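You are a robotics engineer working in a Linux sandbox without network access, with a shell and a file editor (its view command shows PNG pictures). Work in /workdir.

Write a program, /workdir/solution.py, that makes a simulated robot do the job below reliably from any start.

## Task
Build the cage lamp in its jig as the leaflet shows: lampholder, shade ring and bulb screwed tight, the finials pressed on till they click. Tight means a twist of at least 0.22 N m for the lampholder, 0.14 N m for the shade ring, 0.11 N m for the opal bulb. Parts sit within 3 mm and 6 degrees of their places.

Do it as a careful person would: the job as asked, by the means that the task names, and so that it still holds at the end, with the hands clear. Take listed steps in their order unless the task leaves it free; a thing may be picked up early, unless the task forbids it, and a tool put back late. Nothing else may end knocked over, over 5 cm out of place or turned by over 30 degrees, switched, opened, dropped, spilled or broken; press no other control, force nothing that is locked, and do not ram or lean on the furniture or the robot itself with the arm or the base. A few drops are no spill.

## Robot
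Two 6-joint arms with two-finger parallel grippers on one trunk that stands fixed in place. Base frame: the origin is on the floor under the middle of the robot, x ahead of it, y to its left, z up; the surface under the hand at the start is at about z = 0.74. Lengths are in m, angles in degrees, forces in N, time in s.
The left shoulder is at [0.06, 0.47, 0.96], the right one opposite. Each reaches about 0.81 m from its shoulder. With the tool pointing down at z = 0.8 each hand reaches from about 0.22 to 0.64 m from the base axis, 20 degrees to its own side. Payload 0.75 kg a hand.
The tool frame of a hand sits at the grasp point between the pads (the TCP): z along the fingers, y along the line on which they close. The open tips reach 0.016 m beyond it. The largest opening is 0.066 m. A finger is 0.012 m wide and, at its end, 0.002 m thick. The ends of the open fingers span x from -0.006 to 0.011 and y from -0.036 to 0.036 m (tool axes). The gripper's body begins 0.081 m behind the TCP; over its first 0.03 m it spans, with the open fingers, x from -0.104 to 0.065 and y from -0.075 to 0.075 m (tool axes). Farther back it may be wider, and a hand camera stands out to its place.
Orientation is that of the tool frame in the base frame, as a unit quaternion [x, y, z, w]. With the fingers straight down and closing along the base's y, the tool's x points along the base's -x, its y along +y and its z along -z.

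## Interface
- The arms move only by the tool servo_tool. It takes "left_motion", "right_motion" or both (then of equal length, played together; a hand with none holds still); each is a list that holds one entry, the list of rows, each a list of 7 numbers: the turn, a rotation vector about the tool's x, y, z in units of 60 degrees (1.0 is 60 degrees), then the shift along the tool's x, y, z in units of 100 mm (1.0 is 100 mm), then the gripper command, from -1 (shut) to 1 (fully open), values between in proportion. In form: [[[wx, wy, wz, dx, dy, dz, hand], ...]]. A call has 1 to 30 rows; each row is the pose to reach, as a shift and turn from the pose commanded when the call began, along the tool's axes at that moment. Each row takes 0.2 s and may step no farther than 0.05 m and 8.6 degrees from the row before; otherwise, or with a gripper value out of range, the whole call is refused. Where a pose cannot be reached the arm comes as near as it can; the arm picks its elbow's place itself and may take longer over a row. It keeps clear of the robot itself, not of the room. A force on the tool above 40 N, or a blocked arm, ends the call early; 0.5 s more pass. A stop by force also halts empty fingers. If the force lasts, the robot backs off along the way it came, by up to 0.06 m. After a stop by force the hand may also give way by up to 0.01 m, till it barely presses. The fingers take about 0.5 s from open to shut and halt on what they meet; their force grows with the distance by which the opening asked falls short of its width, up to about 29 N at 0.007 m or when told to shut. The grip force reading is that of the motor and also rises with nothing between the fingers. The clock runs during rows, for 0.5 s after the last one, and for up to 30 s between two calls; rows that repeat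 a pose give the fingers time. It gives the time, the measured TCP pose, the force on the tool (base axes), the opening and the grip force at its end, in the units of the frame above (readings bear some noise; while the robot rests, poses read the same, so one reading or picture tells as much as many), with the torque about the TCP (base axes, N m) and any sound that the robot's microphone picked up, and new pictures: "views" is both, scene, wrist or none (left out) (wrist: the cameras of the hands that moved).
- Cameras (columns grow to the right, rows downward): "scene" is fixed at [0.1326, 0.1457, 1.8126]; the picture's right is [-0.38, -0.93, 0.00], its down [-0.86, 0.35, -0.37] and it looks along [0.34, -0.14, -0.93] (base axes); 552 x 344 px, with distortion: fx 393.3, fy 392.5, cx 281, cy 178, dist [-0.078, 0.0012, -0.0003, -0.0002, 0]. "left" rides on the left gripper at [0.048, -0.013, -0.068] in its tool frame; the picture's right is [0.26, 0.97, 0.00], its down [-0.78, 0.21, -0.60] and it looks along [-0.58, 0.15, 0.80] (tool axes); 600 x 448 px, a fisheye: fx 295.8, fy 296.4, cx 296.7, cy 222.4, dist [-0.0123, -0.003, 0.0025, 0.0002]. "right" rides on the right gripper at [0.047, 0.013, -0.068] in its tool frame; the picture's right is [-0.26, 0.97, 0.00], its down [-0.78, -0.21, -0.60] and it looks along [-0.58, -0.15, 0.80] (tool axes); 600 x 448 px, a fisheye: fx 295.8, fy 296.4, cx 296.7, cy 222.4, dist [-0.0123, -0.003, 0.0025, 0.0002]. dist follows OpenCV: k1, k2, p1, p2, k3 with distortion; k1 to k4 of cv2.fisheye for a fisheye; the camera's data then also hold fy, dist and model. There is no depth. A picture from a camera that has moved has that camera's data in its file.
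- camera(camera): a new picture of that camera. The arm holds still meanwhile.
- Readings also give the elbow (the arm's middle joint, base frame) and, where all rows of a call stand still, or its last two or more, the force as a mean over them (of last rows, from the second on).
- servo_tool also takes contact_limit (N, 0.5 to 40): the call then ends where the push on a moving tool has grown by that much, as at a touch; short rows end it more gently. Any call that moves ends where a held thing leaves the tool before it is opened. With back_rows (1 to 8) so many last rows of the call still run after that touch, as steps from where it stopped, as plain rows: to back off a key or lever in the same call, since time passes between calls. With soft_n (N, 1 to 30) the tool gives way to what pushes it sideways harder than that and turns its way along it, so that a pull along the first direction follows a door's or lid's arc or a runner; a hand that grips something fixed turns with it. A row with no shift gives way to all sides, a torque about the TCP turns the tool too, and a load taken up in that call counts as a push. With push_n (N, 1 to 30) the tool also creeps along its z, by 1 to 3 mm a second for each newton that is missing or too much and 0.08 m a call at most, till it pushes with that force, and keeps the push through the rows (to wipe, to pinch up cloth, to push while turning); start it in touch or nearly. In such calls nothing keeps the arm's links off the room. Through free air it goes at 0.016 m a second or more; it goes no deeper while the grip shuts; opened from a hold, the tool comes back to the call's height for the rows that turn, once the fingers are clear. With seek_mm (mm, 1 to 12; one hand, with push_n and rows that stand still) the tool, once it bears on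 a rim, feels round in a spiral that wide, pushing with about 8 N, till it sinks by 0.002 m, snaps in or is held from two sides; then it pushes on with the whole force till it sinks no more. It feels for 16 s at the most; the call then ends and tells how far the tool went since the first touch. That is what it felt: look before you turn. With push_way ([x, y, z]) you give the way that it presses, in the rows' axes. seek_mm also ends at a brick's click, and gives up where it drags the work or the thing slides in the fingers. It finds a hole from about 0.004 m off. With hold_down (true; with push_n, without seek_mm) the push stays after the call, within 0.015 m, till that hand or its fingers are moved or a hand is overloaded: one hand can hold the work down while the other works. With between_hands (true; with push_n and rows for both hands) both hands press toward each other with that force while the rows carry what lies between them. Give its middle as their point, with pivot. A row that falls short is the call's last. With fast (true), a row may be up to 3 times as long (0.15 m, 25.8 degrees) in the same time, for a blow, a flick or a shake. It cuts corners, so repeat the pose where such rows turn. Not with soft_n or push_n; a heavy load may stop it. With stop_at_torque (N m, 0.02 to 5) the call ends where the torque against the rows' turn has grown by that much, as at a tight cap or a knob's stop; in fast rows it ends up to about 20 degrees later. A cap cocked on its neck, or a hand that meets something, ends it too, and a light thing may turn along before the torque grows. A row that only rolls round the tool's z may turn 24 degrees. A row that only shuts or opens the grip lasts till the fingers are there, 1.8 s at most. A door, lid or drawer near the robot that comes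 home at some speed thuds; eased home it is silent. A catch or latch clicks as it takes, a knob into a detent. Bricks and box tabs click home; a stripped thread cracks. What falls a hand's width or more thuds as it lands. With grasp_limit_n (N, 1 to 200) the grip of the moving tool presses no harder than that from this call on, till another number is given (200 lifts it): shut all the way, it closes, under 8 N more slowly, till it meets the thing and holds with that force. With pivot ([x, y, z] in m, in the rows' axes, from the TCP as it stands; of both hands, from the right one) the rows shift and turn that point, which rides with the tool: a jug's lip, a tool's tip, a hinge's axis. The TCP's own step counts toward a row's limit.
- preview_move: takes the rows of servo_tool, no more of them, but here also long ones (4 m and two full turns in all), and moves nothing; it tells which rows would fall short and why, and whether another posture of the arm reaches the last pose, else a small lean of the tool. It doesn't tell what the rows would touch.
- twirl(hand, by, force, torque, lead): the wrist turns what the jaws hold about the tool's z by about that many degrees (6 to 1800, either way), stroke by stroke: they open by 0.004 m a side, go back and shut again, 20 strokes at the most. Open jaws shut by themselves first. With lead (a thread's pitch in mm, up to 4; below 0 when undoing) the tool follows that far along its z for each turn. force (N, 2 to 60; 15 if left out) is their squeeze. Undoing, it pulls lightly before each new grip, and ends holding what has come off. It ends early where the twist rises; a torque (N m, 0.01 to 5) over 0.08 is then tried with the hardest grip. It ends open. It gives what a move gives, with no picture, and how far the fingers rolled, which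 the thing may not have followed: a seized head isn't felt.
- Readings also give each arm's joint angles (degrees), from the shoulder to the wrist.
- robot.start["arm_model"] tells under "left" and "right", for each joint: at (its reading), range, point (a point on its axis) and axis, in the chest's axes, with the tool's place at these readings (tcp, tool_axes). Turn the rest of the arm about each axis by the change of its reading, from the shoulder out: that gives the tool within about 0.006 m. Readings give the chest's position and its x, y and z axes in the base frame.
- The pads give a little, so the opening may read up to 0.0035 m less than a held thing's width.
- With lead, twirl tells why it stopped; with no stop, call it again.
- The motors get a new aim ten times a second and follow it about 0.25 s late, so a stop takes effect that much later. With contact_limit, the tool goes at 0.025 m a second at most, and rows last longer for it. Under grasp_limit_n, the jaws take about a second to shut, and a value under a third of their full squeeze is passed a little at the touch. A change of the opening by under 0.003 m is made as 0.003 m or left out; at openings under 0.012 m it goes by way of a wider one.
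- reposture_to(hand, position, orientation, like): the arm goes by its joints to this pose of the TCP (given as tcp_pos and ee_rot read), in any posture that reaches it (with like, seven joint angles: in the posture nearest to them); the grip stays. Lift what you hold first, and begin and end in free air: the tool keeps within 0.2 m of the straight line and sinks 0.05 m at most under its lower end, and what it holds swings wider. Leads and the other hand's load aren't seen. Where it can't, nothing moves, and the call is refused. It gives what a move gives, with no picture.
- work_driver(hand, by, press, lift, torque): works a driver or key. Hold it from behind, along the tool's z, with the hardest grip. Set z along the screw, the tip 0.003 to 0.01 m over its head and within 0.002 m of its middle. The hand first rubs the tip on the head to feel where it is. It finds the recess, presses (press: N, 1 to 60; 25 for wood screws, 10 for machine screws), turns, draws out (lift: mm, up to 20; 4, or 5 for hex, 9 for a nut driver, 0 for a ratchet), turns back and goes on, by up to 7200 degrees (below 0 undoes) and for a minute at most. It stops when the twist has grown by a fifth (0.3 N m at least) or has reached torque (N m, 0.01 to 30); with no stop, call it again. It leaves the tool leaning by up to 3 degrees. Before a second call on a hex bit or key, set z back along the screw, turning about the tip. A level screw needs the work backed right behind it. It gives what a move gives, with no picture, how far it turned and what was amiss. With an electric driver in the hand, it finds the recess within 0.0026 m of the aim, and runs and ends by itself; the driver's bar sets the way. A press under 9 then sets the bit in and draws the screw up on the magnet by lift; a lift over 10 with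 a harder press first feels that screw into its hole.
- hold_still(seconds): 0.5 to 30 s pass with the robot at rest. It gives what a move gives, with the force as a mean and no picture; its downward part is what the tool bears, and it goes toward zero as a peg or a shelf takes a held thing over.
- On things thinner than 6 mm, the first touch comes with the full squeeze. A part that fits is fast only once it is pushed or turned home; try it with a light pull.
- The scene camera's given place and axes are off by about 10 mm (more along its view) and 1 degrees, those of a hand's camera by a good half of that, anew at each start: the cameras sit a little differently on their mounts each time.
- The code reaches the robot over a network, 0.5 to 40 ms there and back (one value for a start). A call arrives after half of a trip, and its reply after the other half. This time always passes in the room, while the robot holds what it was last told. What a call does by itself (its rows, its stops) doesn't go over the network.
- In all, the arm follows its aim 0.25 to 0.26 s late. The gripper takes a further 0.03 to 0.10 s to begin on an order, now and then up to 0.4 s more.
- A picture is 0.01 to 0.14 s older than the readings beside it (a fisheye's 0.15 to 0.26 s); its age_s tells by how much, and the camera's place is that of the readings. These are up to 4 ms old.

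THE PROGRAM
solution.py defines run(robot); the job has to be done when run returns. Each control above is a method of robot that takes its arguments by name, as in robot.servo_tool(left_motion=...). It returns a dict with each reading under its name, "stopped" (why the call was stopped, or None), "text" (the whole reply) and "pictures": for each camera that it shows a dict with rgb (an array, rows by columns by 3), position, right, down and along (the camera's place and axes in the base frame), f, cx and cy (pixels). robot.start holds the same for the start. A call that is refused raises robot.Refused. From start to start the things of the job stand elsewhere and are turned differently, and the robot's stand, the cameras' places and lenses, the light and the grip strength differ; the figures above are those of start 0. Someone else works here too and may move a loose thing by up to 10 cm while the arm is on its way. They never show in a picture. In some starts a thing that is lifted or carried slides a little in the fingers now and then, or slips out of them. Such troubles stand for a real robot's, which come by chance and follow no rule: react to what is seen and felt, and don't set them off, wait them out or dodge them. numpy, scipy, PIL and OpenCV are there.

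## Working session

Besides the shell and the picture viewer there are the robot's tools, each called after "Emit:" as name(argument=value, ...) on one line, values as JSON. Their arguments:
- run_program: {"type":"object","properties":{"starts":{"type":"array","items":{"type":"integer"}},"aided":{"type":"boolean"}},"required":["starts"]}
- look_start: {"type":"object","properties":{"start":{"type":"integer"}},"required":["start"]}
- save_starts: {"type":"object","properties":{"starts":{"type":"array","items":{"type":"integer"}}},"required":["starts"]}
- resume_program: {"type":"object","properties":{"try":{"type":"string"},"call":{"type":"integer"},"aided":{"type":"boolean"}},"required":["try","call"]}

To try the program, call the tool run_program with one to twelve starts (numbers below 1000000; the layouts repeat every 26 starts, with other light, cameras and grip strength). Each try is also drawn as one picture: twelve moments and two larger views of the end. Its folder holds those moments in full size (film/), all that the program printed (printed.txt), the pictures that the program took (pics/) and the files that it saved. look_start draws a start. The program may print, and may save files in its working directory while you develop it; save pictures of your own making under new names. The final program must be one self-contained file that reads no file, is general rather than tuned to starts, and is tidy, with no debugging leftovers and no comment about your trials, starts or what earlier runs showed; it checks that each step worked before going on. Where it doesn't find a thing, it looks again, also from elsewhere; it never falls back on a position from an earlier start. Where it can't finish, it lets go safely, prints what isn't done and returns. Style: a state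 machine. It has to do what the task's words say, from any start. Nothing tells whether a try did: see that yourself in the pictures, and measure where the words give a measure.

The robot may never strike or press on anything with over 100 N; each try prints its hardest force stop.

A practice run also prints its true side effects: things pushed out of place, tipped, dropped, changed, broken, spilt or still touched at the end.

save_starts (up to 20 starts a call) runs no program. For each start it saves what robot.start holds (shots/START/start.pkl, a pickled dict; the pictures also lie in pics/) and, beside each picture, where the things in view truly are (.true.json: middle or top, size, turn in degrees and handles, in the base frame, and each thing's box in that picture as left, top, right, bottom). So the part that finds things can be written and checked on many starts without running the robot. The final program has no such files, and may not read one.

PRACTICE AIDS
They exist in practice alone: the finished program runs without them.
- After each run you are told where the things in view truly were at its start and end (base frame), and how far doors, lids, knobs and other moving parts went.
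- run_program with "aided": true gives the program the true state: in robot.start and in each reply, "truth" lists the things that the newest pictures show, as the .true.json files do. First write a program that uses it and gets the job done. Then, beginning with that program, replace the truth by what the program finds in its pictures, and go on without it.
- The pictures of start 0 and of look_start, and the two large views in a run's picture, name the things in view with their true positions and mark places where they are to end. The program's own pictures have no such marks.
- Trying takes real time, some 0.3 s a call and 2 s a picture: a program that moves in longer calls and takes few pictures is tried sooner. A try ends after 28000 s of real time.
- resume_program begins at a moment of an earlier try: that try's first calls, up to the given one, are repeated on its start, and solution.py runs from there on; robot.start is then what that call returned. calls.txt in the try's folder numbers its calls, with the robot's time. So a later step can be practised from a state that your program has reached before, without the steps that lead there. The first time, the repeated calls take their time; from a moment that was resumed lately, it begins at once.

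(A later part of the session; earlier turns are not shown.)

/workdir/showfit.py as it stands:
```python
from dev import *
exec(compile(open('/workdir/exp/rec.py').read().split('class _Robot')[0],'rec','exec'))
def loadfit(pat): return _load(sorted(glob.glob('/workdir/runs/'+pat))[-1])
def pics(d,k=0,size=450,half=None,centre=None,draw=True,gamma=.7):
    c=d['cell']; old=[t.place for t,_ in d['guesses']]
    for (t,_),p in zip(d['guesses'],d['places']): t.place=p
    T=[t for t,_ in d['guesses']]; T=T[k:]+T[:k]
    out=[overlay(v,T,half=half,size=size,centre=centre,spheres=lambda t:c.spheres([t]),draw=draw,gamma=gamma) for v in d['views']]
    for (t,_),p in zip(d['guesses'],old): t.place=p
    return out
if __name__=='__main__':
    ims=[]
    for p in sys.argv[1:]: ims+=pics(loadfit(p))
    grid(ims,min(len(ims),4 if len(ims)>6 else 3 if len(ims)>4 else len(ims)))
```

Emit:
run_program(starts=[0,4,10,8], aided=true)

```text
start 0: the program ran to its end; ended at 1086 s after 419 calls; force stops 0; side effects: cl rib1 is still touched; picture: runs/014_start0/film.png
truly, at the start (base frame, m): cord grip middle [0.575, -0.245, 0.793], turned -90.0 degrees; lamp collar middle [0.352, -0.149, 0.748], turned -90.0 degrees; slotted hub middle [0.595, -0.029, 0.76], turned -97.0 degrees; brass sleeve middle [0.465, -0.171, 0.765], turned 20.0 degrees; cage rib middle [0.523, 0.365, 0.847], turned 0.0 degrees; cage rib middle [0.523, 0.315, 0.847], turned 0.0 degrees; cage rib middle [0.523, 0.265, 0.847], turned 0.0 degrees; cage rib middle [0.523, 0.215, 0.847], turned 0.0 degrees; cage rib middle [0.523, 0.165, 0.847], turned 0.0 degrees; cage rib middle [0.523, 0.115, 0.847], turned 0.0 degrees; cage hoop middle [0.436, -0.397, 0.754], turned -88.0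 degrees; lampholder middle [0.574, -0.31, 0.792], turned -89.0 degrees; shade ring middle [0.574, -0.382, 0.77], turned -95.0 degrees; opal bulb middle [0.284, -0.355, 0.762], turned 76.0 degrees; brass finial middle [0.34, 0.111, 0.748], turned 136.0 degrees; brass finial middle [0.465, 0.426, 0.748], turned 118.0 degrees
truly, at the end (base frame, m): slotted hub middle [0.47, -0.05, 0.818], turned -89.0 degrees; brass sleeve middle [0.47, -0.049, 0.849], turned 10.0 degrees; cage rib middle [0.531, -0.013, 0.905], turned 31.0 degrees; cage rib middle [0.47, 0.012, 0.926], turned 86.0 degrees; cage rib middle [0.523, 0.265, 0.847], turned 0.0 degrees; cage rib middle [0.523, 0.215, 0.847], turned 0.0 degrees; cage rib middle [0.523, 0.165, 0.847], turned 0.0 degrees; cage rib middle [0.532, -0.083, 0.905], turned -29.0 degrees; cage hoop middle [0.436, -0.397, 0.754], turned -88.0 degrees; lampholder middle [0.47, -0.049, 0.866], turned -21.0 degrees; shade ring middle [0.471, -0.049, 0.88], turned 179.0 degrees; opal bulb middle [0.471, -0.049, 0.92], turned -88.0 degrees; brass finial middle [0.34, 0.111, 0.748], turned 136.0 degrees; brass finial middle [0.465, 0.426, 0.748], turned 118.0 degrees; brass finial middle [0.377, 0.376, 0.748], turned -61.0 degrees; brass finial middle [0.438, 0.263, 0.748], turned 163.0 degrees
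insert: the rib did not go in
insert: the rib did not go in
insert: the rib did not go in
insert: the rib did not go in
insert: the rib did not go in
ended at call 419 time 1086 fitted 9

start 4: the program ran to its end; ended at 463 s after 190 calls; force stops 0; side effects: none; picture: runs/014_start4/film.png
truly, at the start (base frame, m): cord grip middle [0.625, -0.295, 0.793], turned -90.0 degrees; lamp collar middle [0.323, -0.438, 0.748], turned -13.0 degrees; slotted hub middle [0.399, -0.278, 0.76], turned -64.0 degrees; brass sleeve middle [0.412, -0.126, 0.765], turned 20.0 degrees; cage rib middle [0.573, 0.315, 0.847], turned 0.0 degrees; cage rib middle [0.573, 0.265, 0.847], turned 0.0 degrees; cage rib middle [0.573, 0.215, 0.847], turned 0.0 degrees; cage rib middle [0.573, 0.165, 0.847], turned 0.0 degrees; cage rib middle [0.573, 0.115, 0.847], turned 0.0 degrees; cage rib middle [0.573, 0.065, 0.847], turned 0.0 degrees; cage hoop middle [0.455, -0.45, 0.754], turned -90.0 degrees; lampholder middle [0.633, -0.351, 0.792], turned -86.0 degrees; shade ring middle [0.639, -0.428, 0.77], turned 86.0 degrees; opal bulb middle [0.591, -0.536, 0.762], turned 142.0 degrees; brass finial middle [0.359, -0.02, 0.748], turned 86.0 degrees; brass finial middle [0.502, 0.398, 0.748], turned -112.0 degrees
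truly, at the end (base frame, m): slotted hub middle [0.52, -0.1, 0.818], turned -90.0 degrees; brass sleeve middle [0.52, -0.1, 0.849], turned 62.0 degrees; cage rib middle [0.573, 0.315, 0.847], turned 0.0 degrees; cage rib middle [0.573, 0.265, 0.847], turned 0.0 degrees; cage rib middle [0.573, 0.215, 0.847], turned 0.0 degrees; cage rib middle [0.573, 0.165, 0.847], turned 0.0 degrees; cage rib middle [0.573, 0.115, 0.847], turned 0.0 degrees; cage rib middle [0.573, 0.065, 0.847], turned 0.0 degrees; cage hoop middle [0.455, -0.45, 0.754], turned -90.0 degrees; lampholder middle [0.52, -0.1, 0.866], turned -35.0 degrees; shade ring middle [0.635, -0.418, 0.77], turned 65.0 degrees; opal bulb middle [0.591, -0.536, 0.762], turned 142.0 degrees; brass finial middle [0.359, -0.02, 0.748], turned 86.0 degrees; brass finial middle [0.502, 0.398, 0.748], turned -112.0 degrees; brass finial middle [0.43, 0.337, 0.748], turned 176.0 degrees; brass finial middle [0.448, -0.006, 0.748], turned 111.0 degrees
grasp: the fingers missed the shade ring
3, in spots
    scores.append(cv2.filter2D(self.map(colour, level + height), -1, kernel, borderType=cv2.BORDER_CONSTANT))
                               ~~~~~~~~^^^^^^^^^^^^^^^^^^^^^^^^
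  File "solution.py", line 1170, in map
    shown = view.shows(pixels)
  File "solution.py", line 245, in shows
    return self.inside(pixels) & (sample(self.free, pixels) > 0)
                                  ~~~~~~^^^^^^^^^^^^^^^^^^^
  File "solution.py", line 261, in sample
    values = cv2.remap(image, flat, None, cv2.INTER_LINEAR, borderMode=cv2.BORDER_REPLICATE)
cv2.error: OpenCV(4.12.0) /io/opencv/modules/imgproc/src/imgwarp.cpp:1703: error: (-215:Assertion failed) !_map1.empty() in function 'remap'


ended at call 190 time 463 fitted 5

start 10: the program ran to its end; ended at 188 s after 84 calls; force stops 0; side effects: none; picture: runs/014_start10/film.png
truly, at the start (base frame, m): cord grip middle [0.475, -0.295, 0.793], turned -90.0 degrees; lamp collar middle [0.238, -0.053, 0.748], turned -164.0 degrees; slotted hub middle [0.493, -0.112, 0.76], turned 87.0 degrees; brass sleeve middle [0.356, -0.306, 0.765], turned 79.0 degrees; cage rib middle [0.423, 0.315, 0.847], turned 0.0 degrees; cage rib middle [0.423, 0.265, 0.847], turned 0.0 degrees; cage rib middle [0.423, 0.215, 0.847], turned 0.0 degrees; cage rib middle [0.423, 0.165, 0.847], turned 0.0 degrees; cage rib middle [0.423, 0.115, 0.847], turned 0.0 degrees; cage rib middle [0.423, 0.065, 0.847], turned 0.0 degrees; cage hoop middle [0.311, -0.445, 0.754], turned -91.0 degrees; lampholder middle [0.471, -0.358, 0.792], turned -88.0 degrees; shade ring middle [0.475, -0.425, 0.77], turned -90.0 degrees; opal bulb middle [0.345, -0.209, 0.762], turned -129.0 degrees; brass finial middle [0.451, 0.001, 0.748], turned 36.0 degrees; brass finial middle [0.246, 0.092, 0.748], turned 54.0 degrees
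truly, at the end (base frame, m): cord grip middle [0.37, -0.1, 0.801], turned -150.0 degrees; lamp collar middle [0.238, -0.053, 0.748], turned -164.0 degrees; slotted hub middle [0.493, -0.112, 0.76], turned 87.0 degrees; brass sleeve middle [0.356, -0.306, 0.765], turned 79.0 degrees; cage rib middle [0.423, 0.315, 0.847], turned 0.0 degrees; cage rib middle [0.423, 0.265, 0.847], turned 0.0 degrees; cage rib middle [0.423, 0.215, 0.847], turned 0.0 degrees; cage rib middle [0.423, 0.165, 0.847], turned 0.0 degrees; cage rib middle [0.423, 0.115, 0.847], turned 0.0 degrees; cage rib middle [0.423, 0.065, 0.847], turned 0.0 degrees; cage hoop middle [0.311, -0.445, 0.754], turned -91.0 degrees; lampholder middle [0.471, -0.358, 0.792], turned -88.0 degrees; shade ring middle [0.475, -0.425, 0.77], turned -90.0 degrees; opal bulb middle [0.345, -0.209, 0.762], turned -129.0 degrees; brass finial middle [0.451, 0.001, 0.748], turned 36.0 degrees; brass finial middle [0.246, 0.092, 0.748], turned 54.0 degrees
grasp: the fingers missed the collar
grasp: the fingers missed the collar
grasp: the fingers missed the collar
search: row 1 steps farther than a row can; nothing moved
Traceback (most recent call last):
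  File "solution.py", line 1982, in run
    job = _R['job'] = Job(r); job.run(job.survey)
                              ~~~~~~~^^^^^^^^^^^^
  File "solution.py", line 1653, in run
    state = self.step(state)
  File "solution.py", line 1949, in _step
    nxt = _step0(s, state)
  File "solution.py", line 1657, in step
    return state()
  File "solution.py", line 1742, in search
    cell.things.remove(thing)
    ~~~~~~~~~~~~~~~~~~^^^^^^^
ValueError: list.remove(x): x not in list

ended at call 83 time 188 fitted 1

start 8: the program ran to its end; ended at 376 s after 158 calls; force stops 0; side effects: cl holder is still touched; picture: runs/014_start8/film.png
truly, at the start (base frame, m): cord grip middle [0.525, -0.145, 0.793], turned -90.0 degrees; lamp collar middle [0.431, 0.135, 0.748], turned -33.0 degrees; slotted hub middle [0.364, -0.105, 0.76], turned -23.0 degrees; brass sleeve middle [0.603, -0.194, 0.765], turned 162.0 degrees; cage rib middle [0.473, 0.465, 0.847], turned 0.0 degrees; cage rib middle [0.473, 0.415, 0.847], turned 0.0 degrees; cage rib middle [0.473, 0.365, 0.847], turned 0.0 degrees; cage rib middle [0.473, 0.315, 0.847], turned 0.0 degrees; cage rib middle [0.473, 0.265, 0.847], turned 0.0 degrees; cage rib middle [0.473, 0.215, 0.847], turned 0.0 degrees; cage hoop middle [0.345, -0.306, 0.754], turned -89.0 degrees; lampholder middle [0.533, -0.195, 0.792], turned -96.0 degrees; shade ring middle [0.525, -0.275, 0.77], turned -90.0 degrees; opal bulb middle [0.59, -0.01, 0.762], turned 69.0 degrees; brass finial middle [0.261, 0.12, 0.748], turned -28.0 degrees; brass finial middle [0.296, 0.379, 0.748], turned 139.0 degrees
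truly, at the end (base frame, m): cord grip middle [0.42, 0.05, 0.801], turned 30.0 degrees; slotted hub middle [0.42, 0.05, 0.818], turned 30.0 degrees; brass sleeve middle [0.603, -0.194, 0.765], turned 162.0 degrees; cage rib middle [0.473, 0.465, 0.847], turned 0.0 degrees; cage rib middle [0.473, 0.415, 0.847], turned 0.0 degrees; cage rib middle [0.473, 0.365, 0.847], turned 0.0 degrees; cage rib middle [0.473, 0.315, 0.847], turned 0.0 degrees; cage rib middle [0.473, 0.265, 0.847], turned 0.0 degrees; cage rib middle [0.473, 0.215, 0.847], turned 0.0 degrees; cage hoop middle [0.345, -0.306, 0.754], turned -89.0 degrees; lampholder middle [0.432, 0.044, 0.877], turned 23.0 degrees; opal bulb middle [0.59, -0.01, 0.762], turned 69.0 degrees; brass finial middle [0.261, 0.12, 0.748], turned -28.0 degrees; brass finial middle [0.296, 0.379, 0.748], turned 139.0 degrees; brass finial middle [0.282, 0.04, 0.748], turned 4.0 degrees; brass finial middle [0.356, 0.117, 0.748], turned -165.0 degrees
fetch: the collar is not where it was
insert: the lampholder did not go in
insert: the lampholder did not go in
insert: the lampholder did not go in
insert: the lampholder did not go in
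insert: the lampholder did not go in
ended at call 158 time 376 fitted 3
```

```bash
cd /workdir; python rep.py 014 | cut -c1-420
```

```text
== 014_start0
 s.72(0,0)
  25   56s cord grip r 0.3 11>12 f.62(1,1) a.68(2,2) ins@34:23,16,0, v.76(0,0)
  40   99s collar r 0.4 12>11 f.83(1,0) a.82(1,0) ins@52:69,61,56,48,0, v.91(1,1)
  60  140s hub r 1.8 36>35 f.87(0,0) a.87(1,0) ins@71:53,44,40,39,R31,0, v.84(1,1)
  80  178s lampholder r 0.1 23>23 f.74(1,0) a.62(1,1) ins@91:14,6,6,||||||||||.32.46.64.80 v.79(1,0)
 146  363s sleeve r 0.7 23>24 f.74(1,0) a.71(1,0) ins@156:72,69,73,R60,0, v.54(2,1)
 164  402s shade ring r 0.6 23>24 f.85(0,0) a.73(1,1) ins@174:22,20,23,R10,9,||||||||.45 v.82(0,0)
 221  566s bulb r 1.5 32>48 f.81(3,3) a.50(3,3) ins@235:27,18,13,||||||||||.33.81 v.60(4,2)
 288  742s rib l 3.6 54>56 f.85(1,0) a.88(3,2) ins@302:22,20,21,R18,23,R19,19,R10,-1, v.55(5,4)
 314  814s rib l 1.6 43>25 + r 1.6 52>50 f.88(1,1) f.81(1,1) a.78(2,1) ins@337:22,15,-1, v.71(2,3)
 343  878s rib l 1.2 52>51 f.79(0,1) a.74(2,1) ins@358:26,20,24,R19,24,R18,25,R19, !!the rib did not go in RECOVER@367 a.77(12,7) ins@369:24,22,22,R20,24,R20,22,R18, !!the rib did not go in RECOVER@379 a.76(14,8) ins@381:23,22,24,R20,R23,R19,24,R20, !!the rib did not go in RECOVER@391 a.78(11,6) ins@396:23,21,21,R19,22,R20,20,R19, !!the rib did not go in RECOVER@405 a.77(13,7) ins@410:23,21,22,R20,22,R18,22,R19, !!th
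     end 410 1060s cpu 42
== 014_start10
 s.72(0,0)
  25   56s cord grip r 0.0 11>12 f.56(1,2) a.54(1,1) ins@34:22,20,24,R21,21,R16,-0, v.64(1,1)
  44  109s collar r 0.2 0>0 f.78(2,0) !!the fingers missed the collar RECOVER@53 SEARCH@55
  60  142s collar r 0.2 0>0 f.81(0,0) !!the fingers missed the collar RECOVER@67 SEARCH@67
  72  170s collar r 0.2 0>0 f.83(1,0) !!the fingers missed the collar RECOVER@79 SEARCH@79 RECOVER@82 SEARCH@82 ##ValueError: list.remove(x): x not in list
     end 82 188s cpu 25
== 014_start4
 s.70(0,0)
  25   56s finial l 1.0 23>23 f.65(1,0)
  36   92s cord grip r 0.5 24>23 f.54(7,6) a.57(7,4) ins@45:22,16,0, v.63(0,0)
  51  126s collar r 1.0 12>11 f.78(3,0) a.80(2,1) ins@65:66,60,48,1, v.91(1,0)
  72  175s hub r 0.2 12>12 f.81(3,0) a.84(2,1) ins@83:42,29,0, v.83(1,0)
  89  216s lampholder r 0.1 23>24 f.71(0,0) a.59(3,1) ins@99:13,13,12,R7,7,||||||||||.39.49.60.70 v.79(1,0)
 156  399s sleeve r 0.8 23>23 f.71(3,0) a.71(2,1) ins@168:70,68,69,R58,-1, v.50(1,2)
 176  442s shade ring r 0.7 12>12 f.83(2,0) !!the fingers missed the shade ring RECOVER@184 SEARCH@186
     end 186 461s cpu 29
== 014_start8
 s.72(0,0)
  25   55s cord grip r 0.8 24>23 f.66(2,1) a.66(1,1) ins@38:22,20,24,R12,-1, v.66(0,0)
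  46  118s collar l 1.4 12>11 f.14(2,0) !!the collar is not where it was RECOVER@50 SEARCH@50
  56  141s collar l 0.6 12>11 f.75(1,0) a.80(1,0) ins@65:70,62,59,48,1, v.91(1,1)
  73  175s hub r 0.7 23>24 f.84(1,0) a.75(1,0) ins@84:50,41,30,1, v.85(1,1)
  91  215s lampholder r 0.9 36>35 f.75(0,0) a.57(1,1) ins@103:13,13,16,R12,13,R13,13,R12, !!the lampholder did not go in RECOVER@112 a.61(1,0) ins@114:13,16,R12,15,R12,12,R12, !!the lampholder did not go in RECOVER@123 a.63(1,0) ins@125:12,20,R12,13,R12,12,R12, !!the lampholder did not go in RECOVER@134 a.61(1,0) ins@136:17,12,16,R12,17,R11,12,R12, !!the lampholder did not go in RECOVER@146 a.61(1,0) ins@148:14,12,17
     end 148 351s cpu 29
```

```bash
cd /workdir && awk '/^FETCH collar/{f=1} f' runs/014_start10/log.txt | cut -c1-210 | head -14; echo; grep -n -B8 -A3 "SETBACK" runs/014_start4/log.txt | tail -14 | cut -c1-210; echo; awk '/^TIGHTEN bulb/{n++} n>=9' runs/014_start0/log.txt | head -14 | cut -c1-210; echo;  awk '/^SEARCH/{n++} n>=3' runs/014_start10/log.txt | head -8 | cut -c1-250
```

```text
FETCH collar (call 44, 109s, cpu 19)
  47 115.7s servo l23   w66.0 F[-4 1 -3] T[-0.11 -0.12 -0.06]  
  48 120.0s servo r18  hold[-0.4 1.1 -49.2][-0.0 0.0 -0.0] w66.0 F[3 4 -1] T[-0.18 -0.02 0.03]  
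  49 camera right
  FIT 0049_5_collar 1 collar 0.78/120 d[-0.7 2.2 0.0][0.0 0.0 0.0] e[0.9 0.9 0.0 0.0 0.0 0.0] drift [-0.0 -0.0 1.1]
GRASP collar (call 48, 120s, cpu 20)
  50 121.3s servo r9  hold[0.4 -0.6 -28.4][0.0 -0.3 -0.1] w66.0 F[0 0 4] T[-0.23 0.13 0.00]  right hand out of reach, approached as far as the arm can: row 4 (row 4: the arm would meet the robot's body; short b
  51 122.5s servo r7  hold[3.0 -0.8 -28.1][0.2 0.6 0.3] w66.0 F[-1 -4 3] T[-0.29 0.05 0.05]  right hand out of reach, approached as far as the arm can: row 3 (row 3: the arm would meet the robot's body; short b
  52 123.6s servo r7  hold[6.8 -2.5 -28.2][0.1 1.7 0.3] w65.8 F[0 -3 1] T[-0.22 0.14 0.04]  right hand out of reach, approached as far as the arm can: row 3 (row 3: the arm would meet the robot's body; short by
  53 124.7s servo r1 grasp_limit_n=200  hold[6.4 1.0 -28.2][0.1 1.5 0.3] w0.0 F[0 -0 2] T[-0.22 0.16 -0.01]  
  SETBACK the fingers missed the collar
RECOVER collar (call 53, 125s, cpu 20)
  54 125.8s servo r1  hold[6.2 -1.9 -28.0][0.0 1.4 0.3] w65.8 F[0 -5 1] T[0.15 0.00 0.04]  
  55 127.7s servo r7  hold[9.7 -1.1 -99.7][0.2 3.4 0.4] w66.0 F[4 8 -1] T[-0.27 0.04 0.00]  

220-  152 393.4s servo r1  hold[4.3 -1.0 7.0][53.5 1.0 119.5] w37.2 F[-6 -8 2] T[0.49 0.01 0.60]  
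--
264-  179 448.2s servo r22  hold[-11.6 -18.3 -51.4][0.4 -0.0 -3.2] w66.0 F[2 -0 -0] T[0.00 -0.17 -0.06]  
265-  180 camera right
266-  FIT 0180_18_shadering 1 shade ring 0.83/156 d[0.7 -1.6 0.0][0.0 0.0 0.0] e[0.9 0.9 0.0 0.0 0.0 0.0] drift [0.0 0.0 -1.5]
267-GRASP shade ring (call 179, 448s, cpu 29)
268-  181 450.9s servo r11  hold[-13.0 -18.1 -2.5][0.3 -0.0 -3.3] w66.0 F[-10 0 0] T[-0.04 -0.06 -0.04]  
269-  182 453.7s servo r11  hold[-14.7 -19.0 -1.6][0.8 -0.2 -3.0] w65.8 F[21 1 0] T[-0.05 0.32 0.01]  
270-  183 456.4s servo r11  hold[-12.2 -18.4 -1.9][0.8 -0.2 -3.1] w66.0 F[18 1 -1] T[-0.01 0.27 0.03]  
271-  184 457.5s servo r1 grasp_limit_n=200  hold[-11.8 -17.0 -0.8][0.6 -0.1 -3.4] w6.0 F[6 1 -2] T[0.05 -0.03 -0.06]  
272:  SETBACK the fingers missed the shade ring
273-RECOVER shade ring (call 184, 458s, cpu 29)
274-  185 458.6s servo r1  hold[-11.9 -17.0 -1.0][0.6 -0.1 -3.4] w66.0 F[0 0 -2] T[0.09 -0.18 -0.05]  
275-  186 460.6s servo r7  hold[-21.7 -32.5 -47.6][0.9 0.2 -6.5] w66.0 F[26 1 -1] T[0.10 0.17 0.04]  

TIGHTEN bulb (call 276, 723s, cpu 32)
  277 724.1s servo r1 grasp_limit_n=200  hold[9.9 2.0 6.5][-62.3 17.2 -85.3] w49.4 F[5 5 5] T[-0.48 0.33 0.12]  
  278 728.4s servo r17 stop_at_torque=0.08  hold[8.7 0.6 9.4][8.8 24.0 11.9] w49.4 F[-9 -12 1] T[0.69 -0.19 0.27]  
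  279 729.4s servo r1  hold[9.2 0.5 9.6][9.3 23.8 12.3] w65.9 F[3 2 3] T[0.10 0.09 0.06]  
  280 733.4s servo r17  hold[10.9 2.0 7.1][-62.0 17.2 -85.4] w65.9 F[-9 -7 -0] T[-0.05 -0.10 -0.01]  
TIGHTEN bulb (call 280, 733s, cpu 32)
  281 734.8s servo r1 grasp_limit_n=200  hold[10.7 2.2 7.2][-62.2 17.2 -85.4] w49.4 F[-14 -10 -0] T[0.26 -0.12 -0.11]  
  282 735.8s servo r17 stop_at_torque=0.08  hold[10.1 2.1 8.4][-60.9 16.8 -84.8] w48.6 F[-12 -9 -3] T[0.28 -0.76 -0.28] stopped in row 2 (right hand): the torque grew by the amount asked; the commanded pose is 
  283 736.5s repos r  hold[10.1 2.1 8.5][-60.9 16.8 -84.8] w48.6 F[8 6 2] T[-0.30 0.10 -0.02]  
  SETBACK the right arm was stopped: stopped in row 2 (right hand): the torque grew by the amount asked; the commanded pose is now the measured one
  284 737.2s servo r1  hold[11.0 2.5 7.9][-58.7 16.9 -82.0] w48.6 F[14 11 6] T[-0.12 0.14 0.33]  
  285 737.9s servo r1  hold[11.6 3.7 7.6][-56.4 17.0 -79.9] w48.3 F[15 10 5] T[-0.11 0.20 0.81]  
  286 738.9s servo r1  hold[15.1 2.0 9.1][-55.0 19.3 -76.3] w65.9 F[11 10 3] T[-0.13 0.25 0.11]  
  287 739.6s servo r1  hold[15.1 2.0 9.1][-55.0 19.3 -76.3] w65.9 F[11 9 2] T[-0.07 0.23 0.10]  

SEARCH collar (call 79, 183s, cpu 24)
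  80 187.3s servo r19  hold[30.7 107.1 -208.2][6.6 26.5 77.4] w66.0 F[0 2 4] T[-0.22 0.18 0.03]  
  81 camera right
  82 188.4s servo r27  hold[28.7 107.9 -248.6][13.8 34.8 76.1] w66.0 F[-5 -15 -4] T[0.13 -0.12 -0.06]  right hand out of reach, approached as far as the arm can: row 2 (row 2: joint 5 at its end (1 is at the shoulder); short by 0.01 m and 2.0 degrees
  83 camera right
RECOVER collar (call 82, 188s, cpu 25)
SEARCH collar (call 82, 188s, cpu 25)
Traceback (most recent call last):
```

```bash
cd /workdir && export OMP_NUM_THREADS=1; ls runs/014_start8/fit | tail -8 | tr '\n' ' '; python showfit.py '014_start10/fit/004*collar*' '014_start10/fit/006*collar*' '014_start4/fit/01*shade*' '014_start8/fit/009*lampholder*' '014_start8/fit/0104*lampholder*' '014_start8/fit/0149*'
```

```text
0085_10_hub.pkl 0093_11_hub.pkl 0095_12_lampholder.pkl 0104_13_lampholder.pkl 0116_14_lampholder.pkl 0127_15_lampholder.pkl 0138_16_lampholder.pkl 0150_17_lampholder.pkl Traceback (most recent call last):
  File "/workdir/showfit.py", line 13, in <module>
    for p in sys.argv[1:]: ims+=pics(loadfit(p))
                                     ~~~~~~~^^^
  File "/workdir/showfit.py", line 3, in loadfit
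    def loadfit(pat): return _load(sorted(glob.glob('/workdir/runs/'+pat))[-1])
                                   ~~~~~~~~~~~~~~~~~~~~~~~~~~~~~~~~~~~~~~~^^^^
IndexError: list index out of range
```

View /workdir/v/a.png

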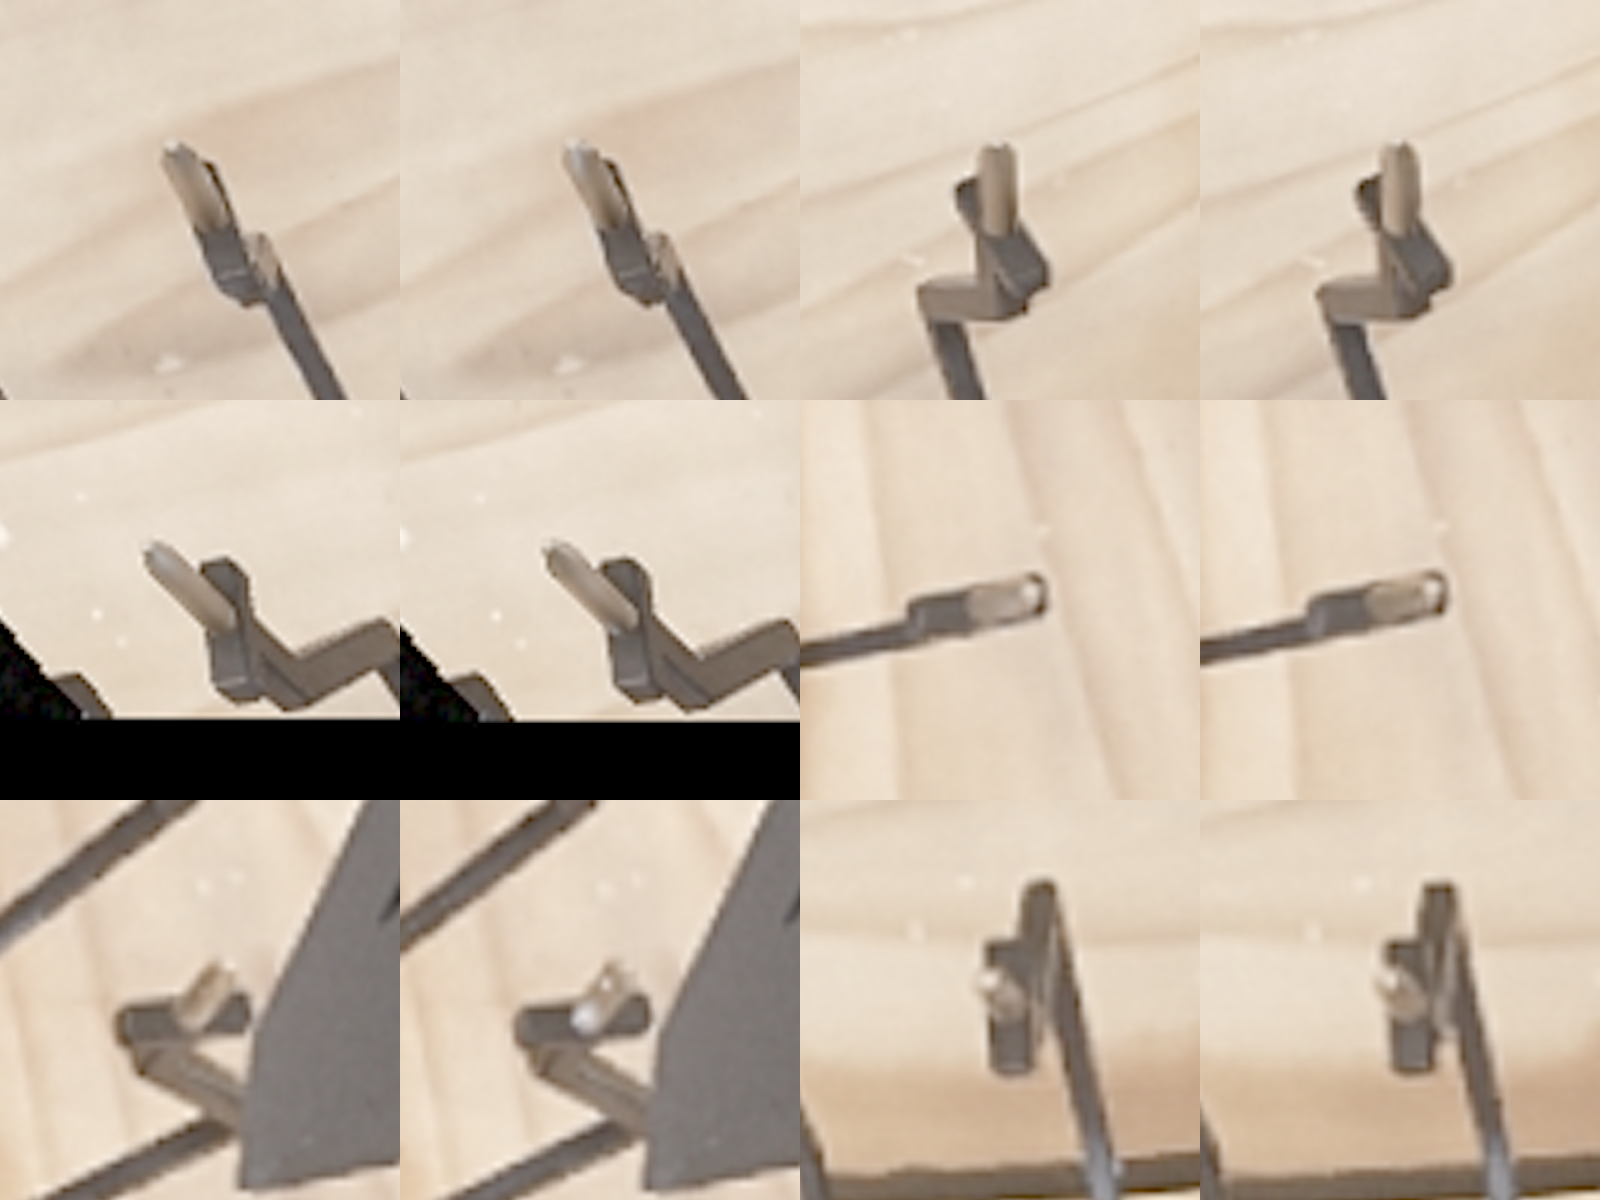

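```bash
cd /workdir && export OMP_NUM_THREADS=1; grep -h "out of reach" runs/0{08,09,1}*/log.txt | sed 's/.*hand out of reach//' | cut -c1-260 | sort | uniq -c | sort -rn | head; sed -n 255,264p runs/014_start4/log.txt | cut -c1-330; python showfit.py '014_start8/fit/0095*' '014_start8/fit/0104*' '014_start8/fit/0116*' '014_start8/fit/0150*'; grep "FIT 01.*lamph" runs/014_start8/log.txt | cut -c1-300
```

```text
      2 , approached as far as the arm can: row 3 (row 3: the arm would meet the robot's body; short by 0.004 m and 0.0 degrees) 
      1 , approached as far as the arm can: row 9 (row 9: the arm would meet the robot's body; short by 0.006 m and 1.0 degrees) 
      1 , approached as far as the arm can: row 9 (row 9: the arm would meet the robot's body; short by 0.005 m and 0.0 degrees) 
      1 , approached as far as the arm can: row 7 (row 7: the arm would meet the robot's body; short by 0.006 m and 1.0 degrees) 
      1 , approached as far as the arm can: row 6 (row 6: the arm would meet the robot's body; short by 0.011 m and 0.0 degrees) 
      1 , approached as far as the arm can: row 6 (row 6: the arm would meet the robot's body; short by 0.008 m and 1.0 degrees) 
      1 , approached as far as the arm can: row 4 (row 4: the arm would meet the robot's body; short by 0.014 m and 0.0 degrees) 
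      1 , approached as far as the arm can: row 4 (row 4: the arm would meet the robot's body; short by 0.011 m and 1.0 degrees) 
      1 , approached as far as the arm can: row 2 (row 2: joint 5 at its end (1 is at the shoulder); short by 0.01 m and 2.0 degrees) 
      1 , approached as far as the arm can: row 1 (row 1: the arm would meet the robot's body; short by 0.006 m and 1.0 degrees) 
  175 439.9s servo r1  hold[0.3 -1.6 4.6][0.4 -1.7 -0.4] w62.2 F[-3 -2 3] T[-0.02 0.13 -0.05]  
  176 442.1s servo r8  hold[2.8 -3.1 -40.4][0.2 -1.8 -3.8] w62.2 F[5 4 0] T[-0.13 0.14 0.03]  
VERIFY sleeve (call 176, 442s, cpu 28)
  177 camera left
  178 camera right
  FIT 0178_17_sleeve 2 sleeve 0.50/185 d[-0.6 0.4 -0.8][0.0 1.8 0.0] e[0.2 0.2 0.4 0.3 0.4 0.0] | jig 0.62 drift [1.1 2.1 -1.1 -0.7 -1.0 -1.9]
CHOOSE sleeve (call 176, 442s, cpu 28)
  PLAN shade ring right cost 0.7 lean 12>12
FETCH shade ring (call 176, 442s, cpu 29)
  179 448.2s servo r22  hold[-11.6 -18.3 -51.4][0.4 -0.0 -3.2] w66.0 F[2 -0 -0] T[0.00 -0.17 -0.06]  
  FIT 0104_13_lampholder 2 lampholder 0.57/191 d[-0.8 0.8 -0.1][-0.4 0.7 -0.0] e[0.1 0.1 0.2 0.2 0.2 0.0] | cord grip 0.55/81 d[1.0 -0.4 -0.2][0.6 1.1 -0.0] e[0.4 0.4 0.2 0.6 0.6 1.0] | jig 0.74 | hub 0.84 drift [-0.4 -0.2 0.4 -2.1 0.5 -0.6]
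  FIT 0116_14_lampholder 2 lampholder 0.61/192 d[0.3 -0.0 0.9][0.1 -0.1 -0.0] e[0.1 0.1 0.1 0.3 0.2 0.0] | cord grip 0.34/34 d[0.4 -0.5 0.9][0.1 1.0 -0.3] e[0.6 0.4 0.2 0.6 0.6 1.0] | jig 0.74 | hub 0.86 drift [-0.6 0.0 0.2 -2.2 0.6 -0.5]
  FIT 0127_15_lampholder 2 lampholder 0.63/190 d[0.3 0.4 0.2][0.0 -0.1 0.0] e[0.1 0.1 0.1 0.3 0.2 0.0] | cord grip 0.34/54 d[0.2 -0.5 0.7][-0.3 0.7 -0.1] e[0.5 0.4 0.2 0.6 0.6 1.0] | jig 0.73 | hub 0.84 drift [-0.6 -0.1 0.1 -2.3 0.5 -0.5]
  FIT 0138_16_lampholder 2 lampholder 0.61/190 d[0.1 -0.1 0.5][-0.0 -0.2 0.0] e[0.1 0.1 0.1 0.3 0.2 0.0] | cord grip 0.39/76 d[0.3 0.4 0.7][0.5 0.7 0.1] e[0.4 0.4 0.2 0.6 0.6 1.0] | jig 0.74 | hub 0.83 drift [-0.6 -0.9 -0.2 -2.0 0.3 -0.6]
  FIT 0150_17_lampholder 2 lampholder 0.61/190 d[-0.1 0.3 -0.5][0.1 0.2 0.0] e[0.1 0.1 0.1 0.3 0.2 0.0] | cord grip 0.46/85 d[-0.1 -0.3 -0.8][0.2 0.6 0.4] e[0.3 0.4 0.2 0.6 0.6 1.0] | jig 0.72 | hub 0.83 drift [-0.4 -0.1 0.1 -2.3 0.3 -0.3]grep: runs/009*/log.txt: No such file or directory
```

View /workdir/v/a.png

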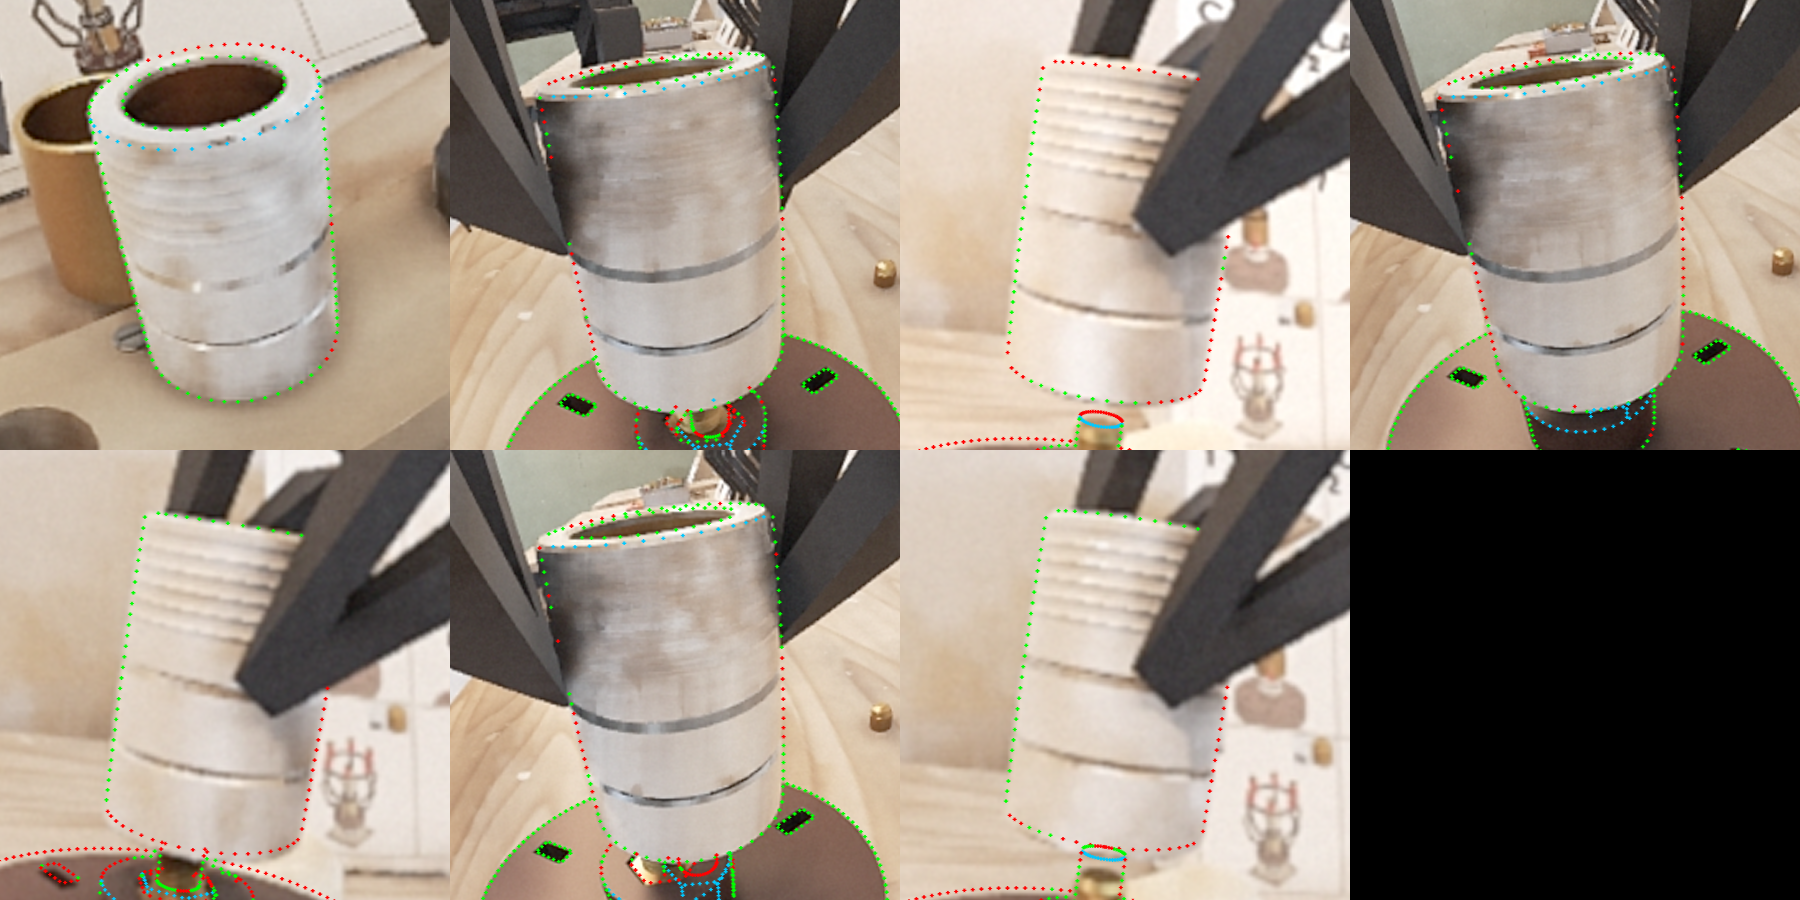

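```bash
cd /workdir && ls && wc -l src/*.py
```

```text
__pycache__
ba.py
ba2.py
cal0.pkl
cfg.json
crop.py
dev.py
exp
free.pkl
geo.py
ins.py
kfit.py
m.pkl
mk.sh
mkdev.sh
mock.py
mont.py
pics
rep.py
runs
shapes_try.py
shots
showfit.py
solution.py
src
start0
sub.py
t.py
tab.py
tt.py
tune.py
v
x.pkl
x0.pkl
  155 src/a_head.py
  227 src/b_views.py
  165 src/c_shapes.py
  162 src/d_vision.py
  161 src/e_arm.py
  177 src/f_plan.py
   80 src/g_parts.py
   97 src/h_find.py
  230 src/i_carry.py
  168 src/j_cell.py
  237 src/k_job.py
 1859 total
```

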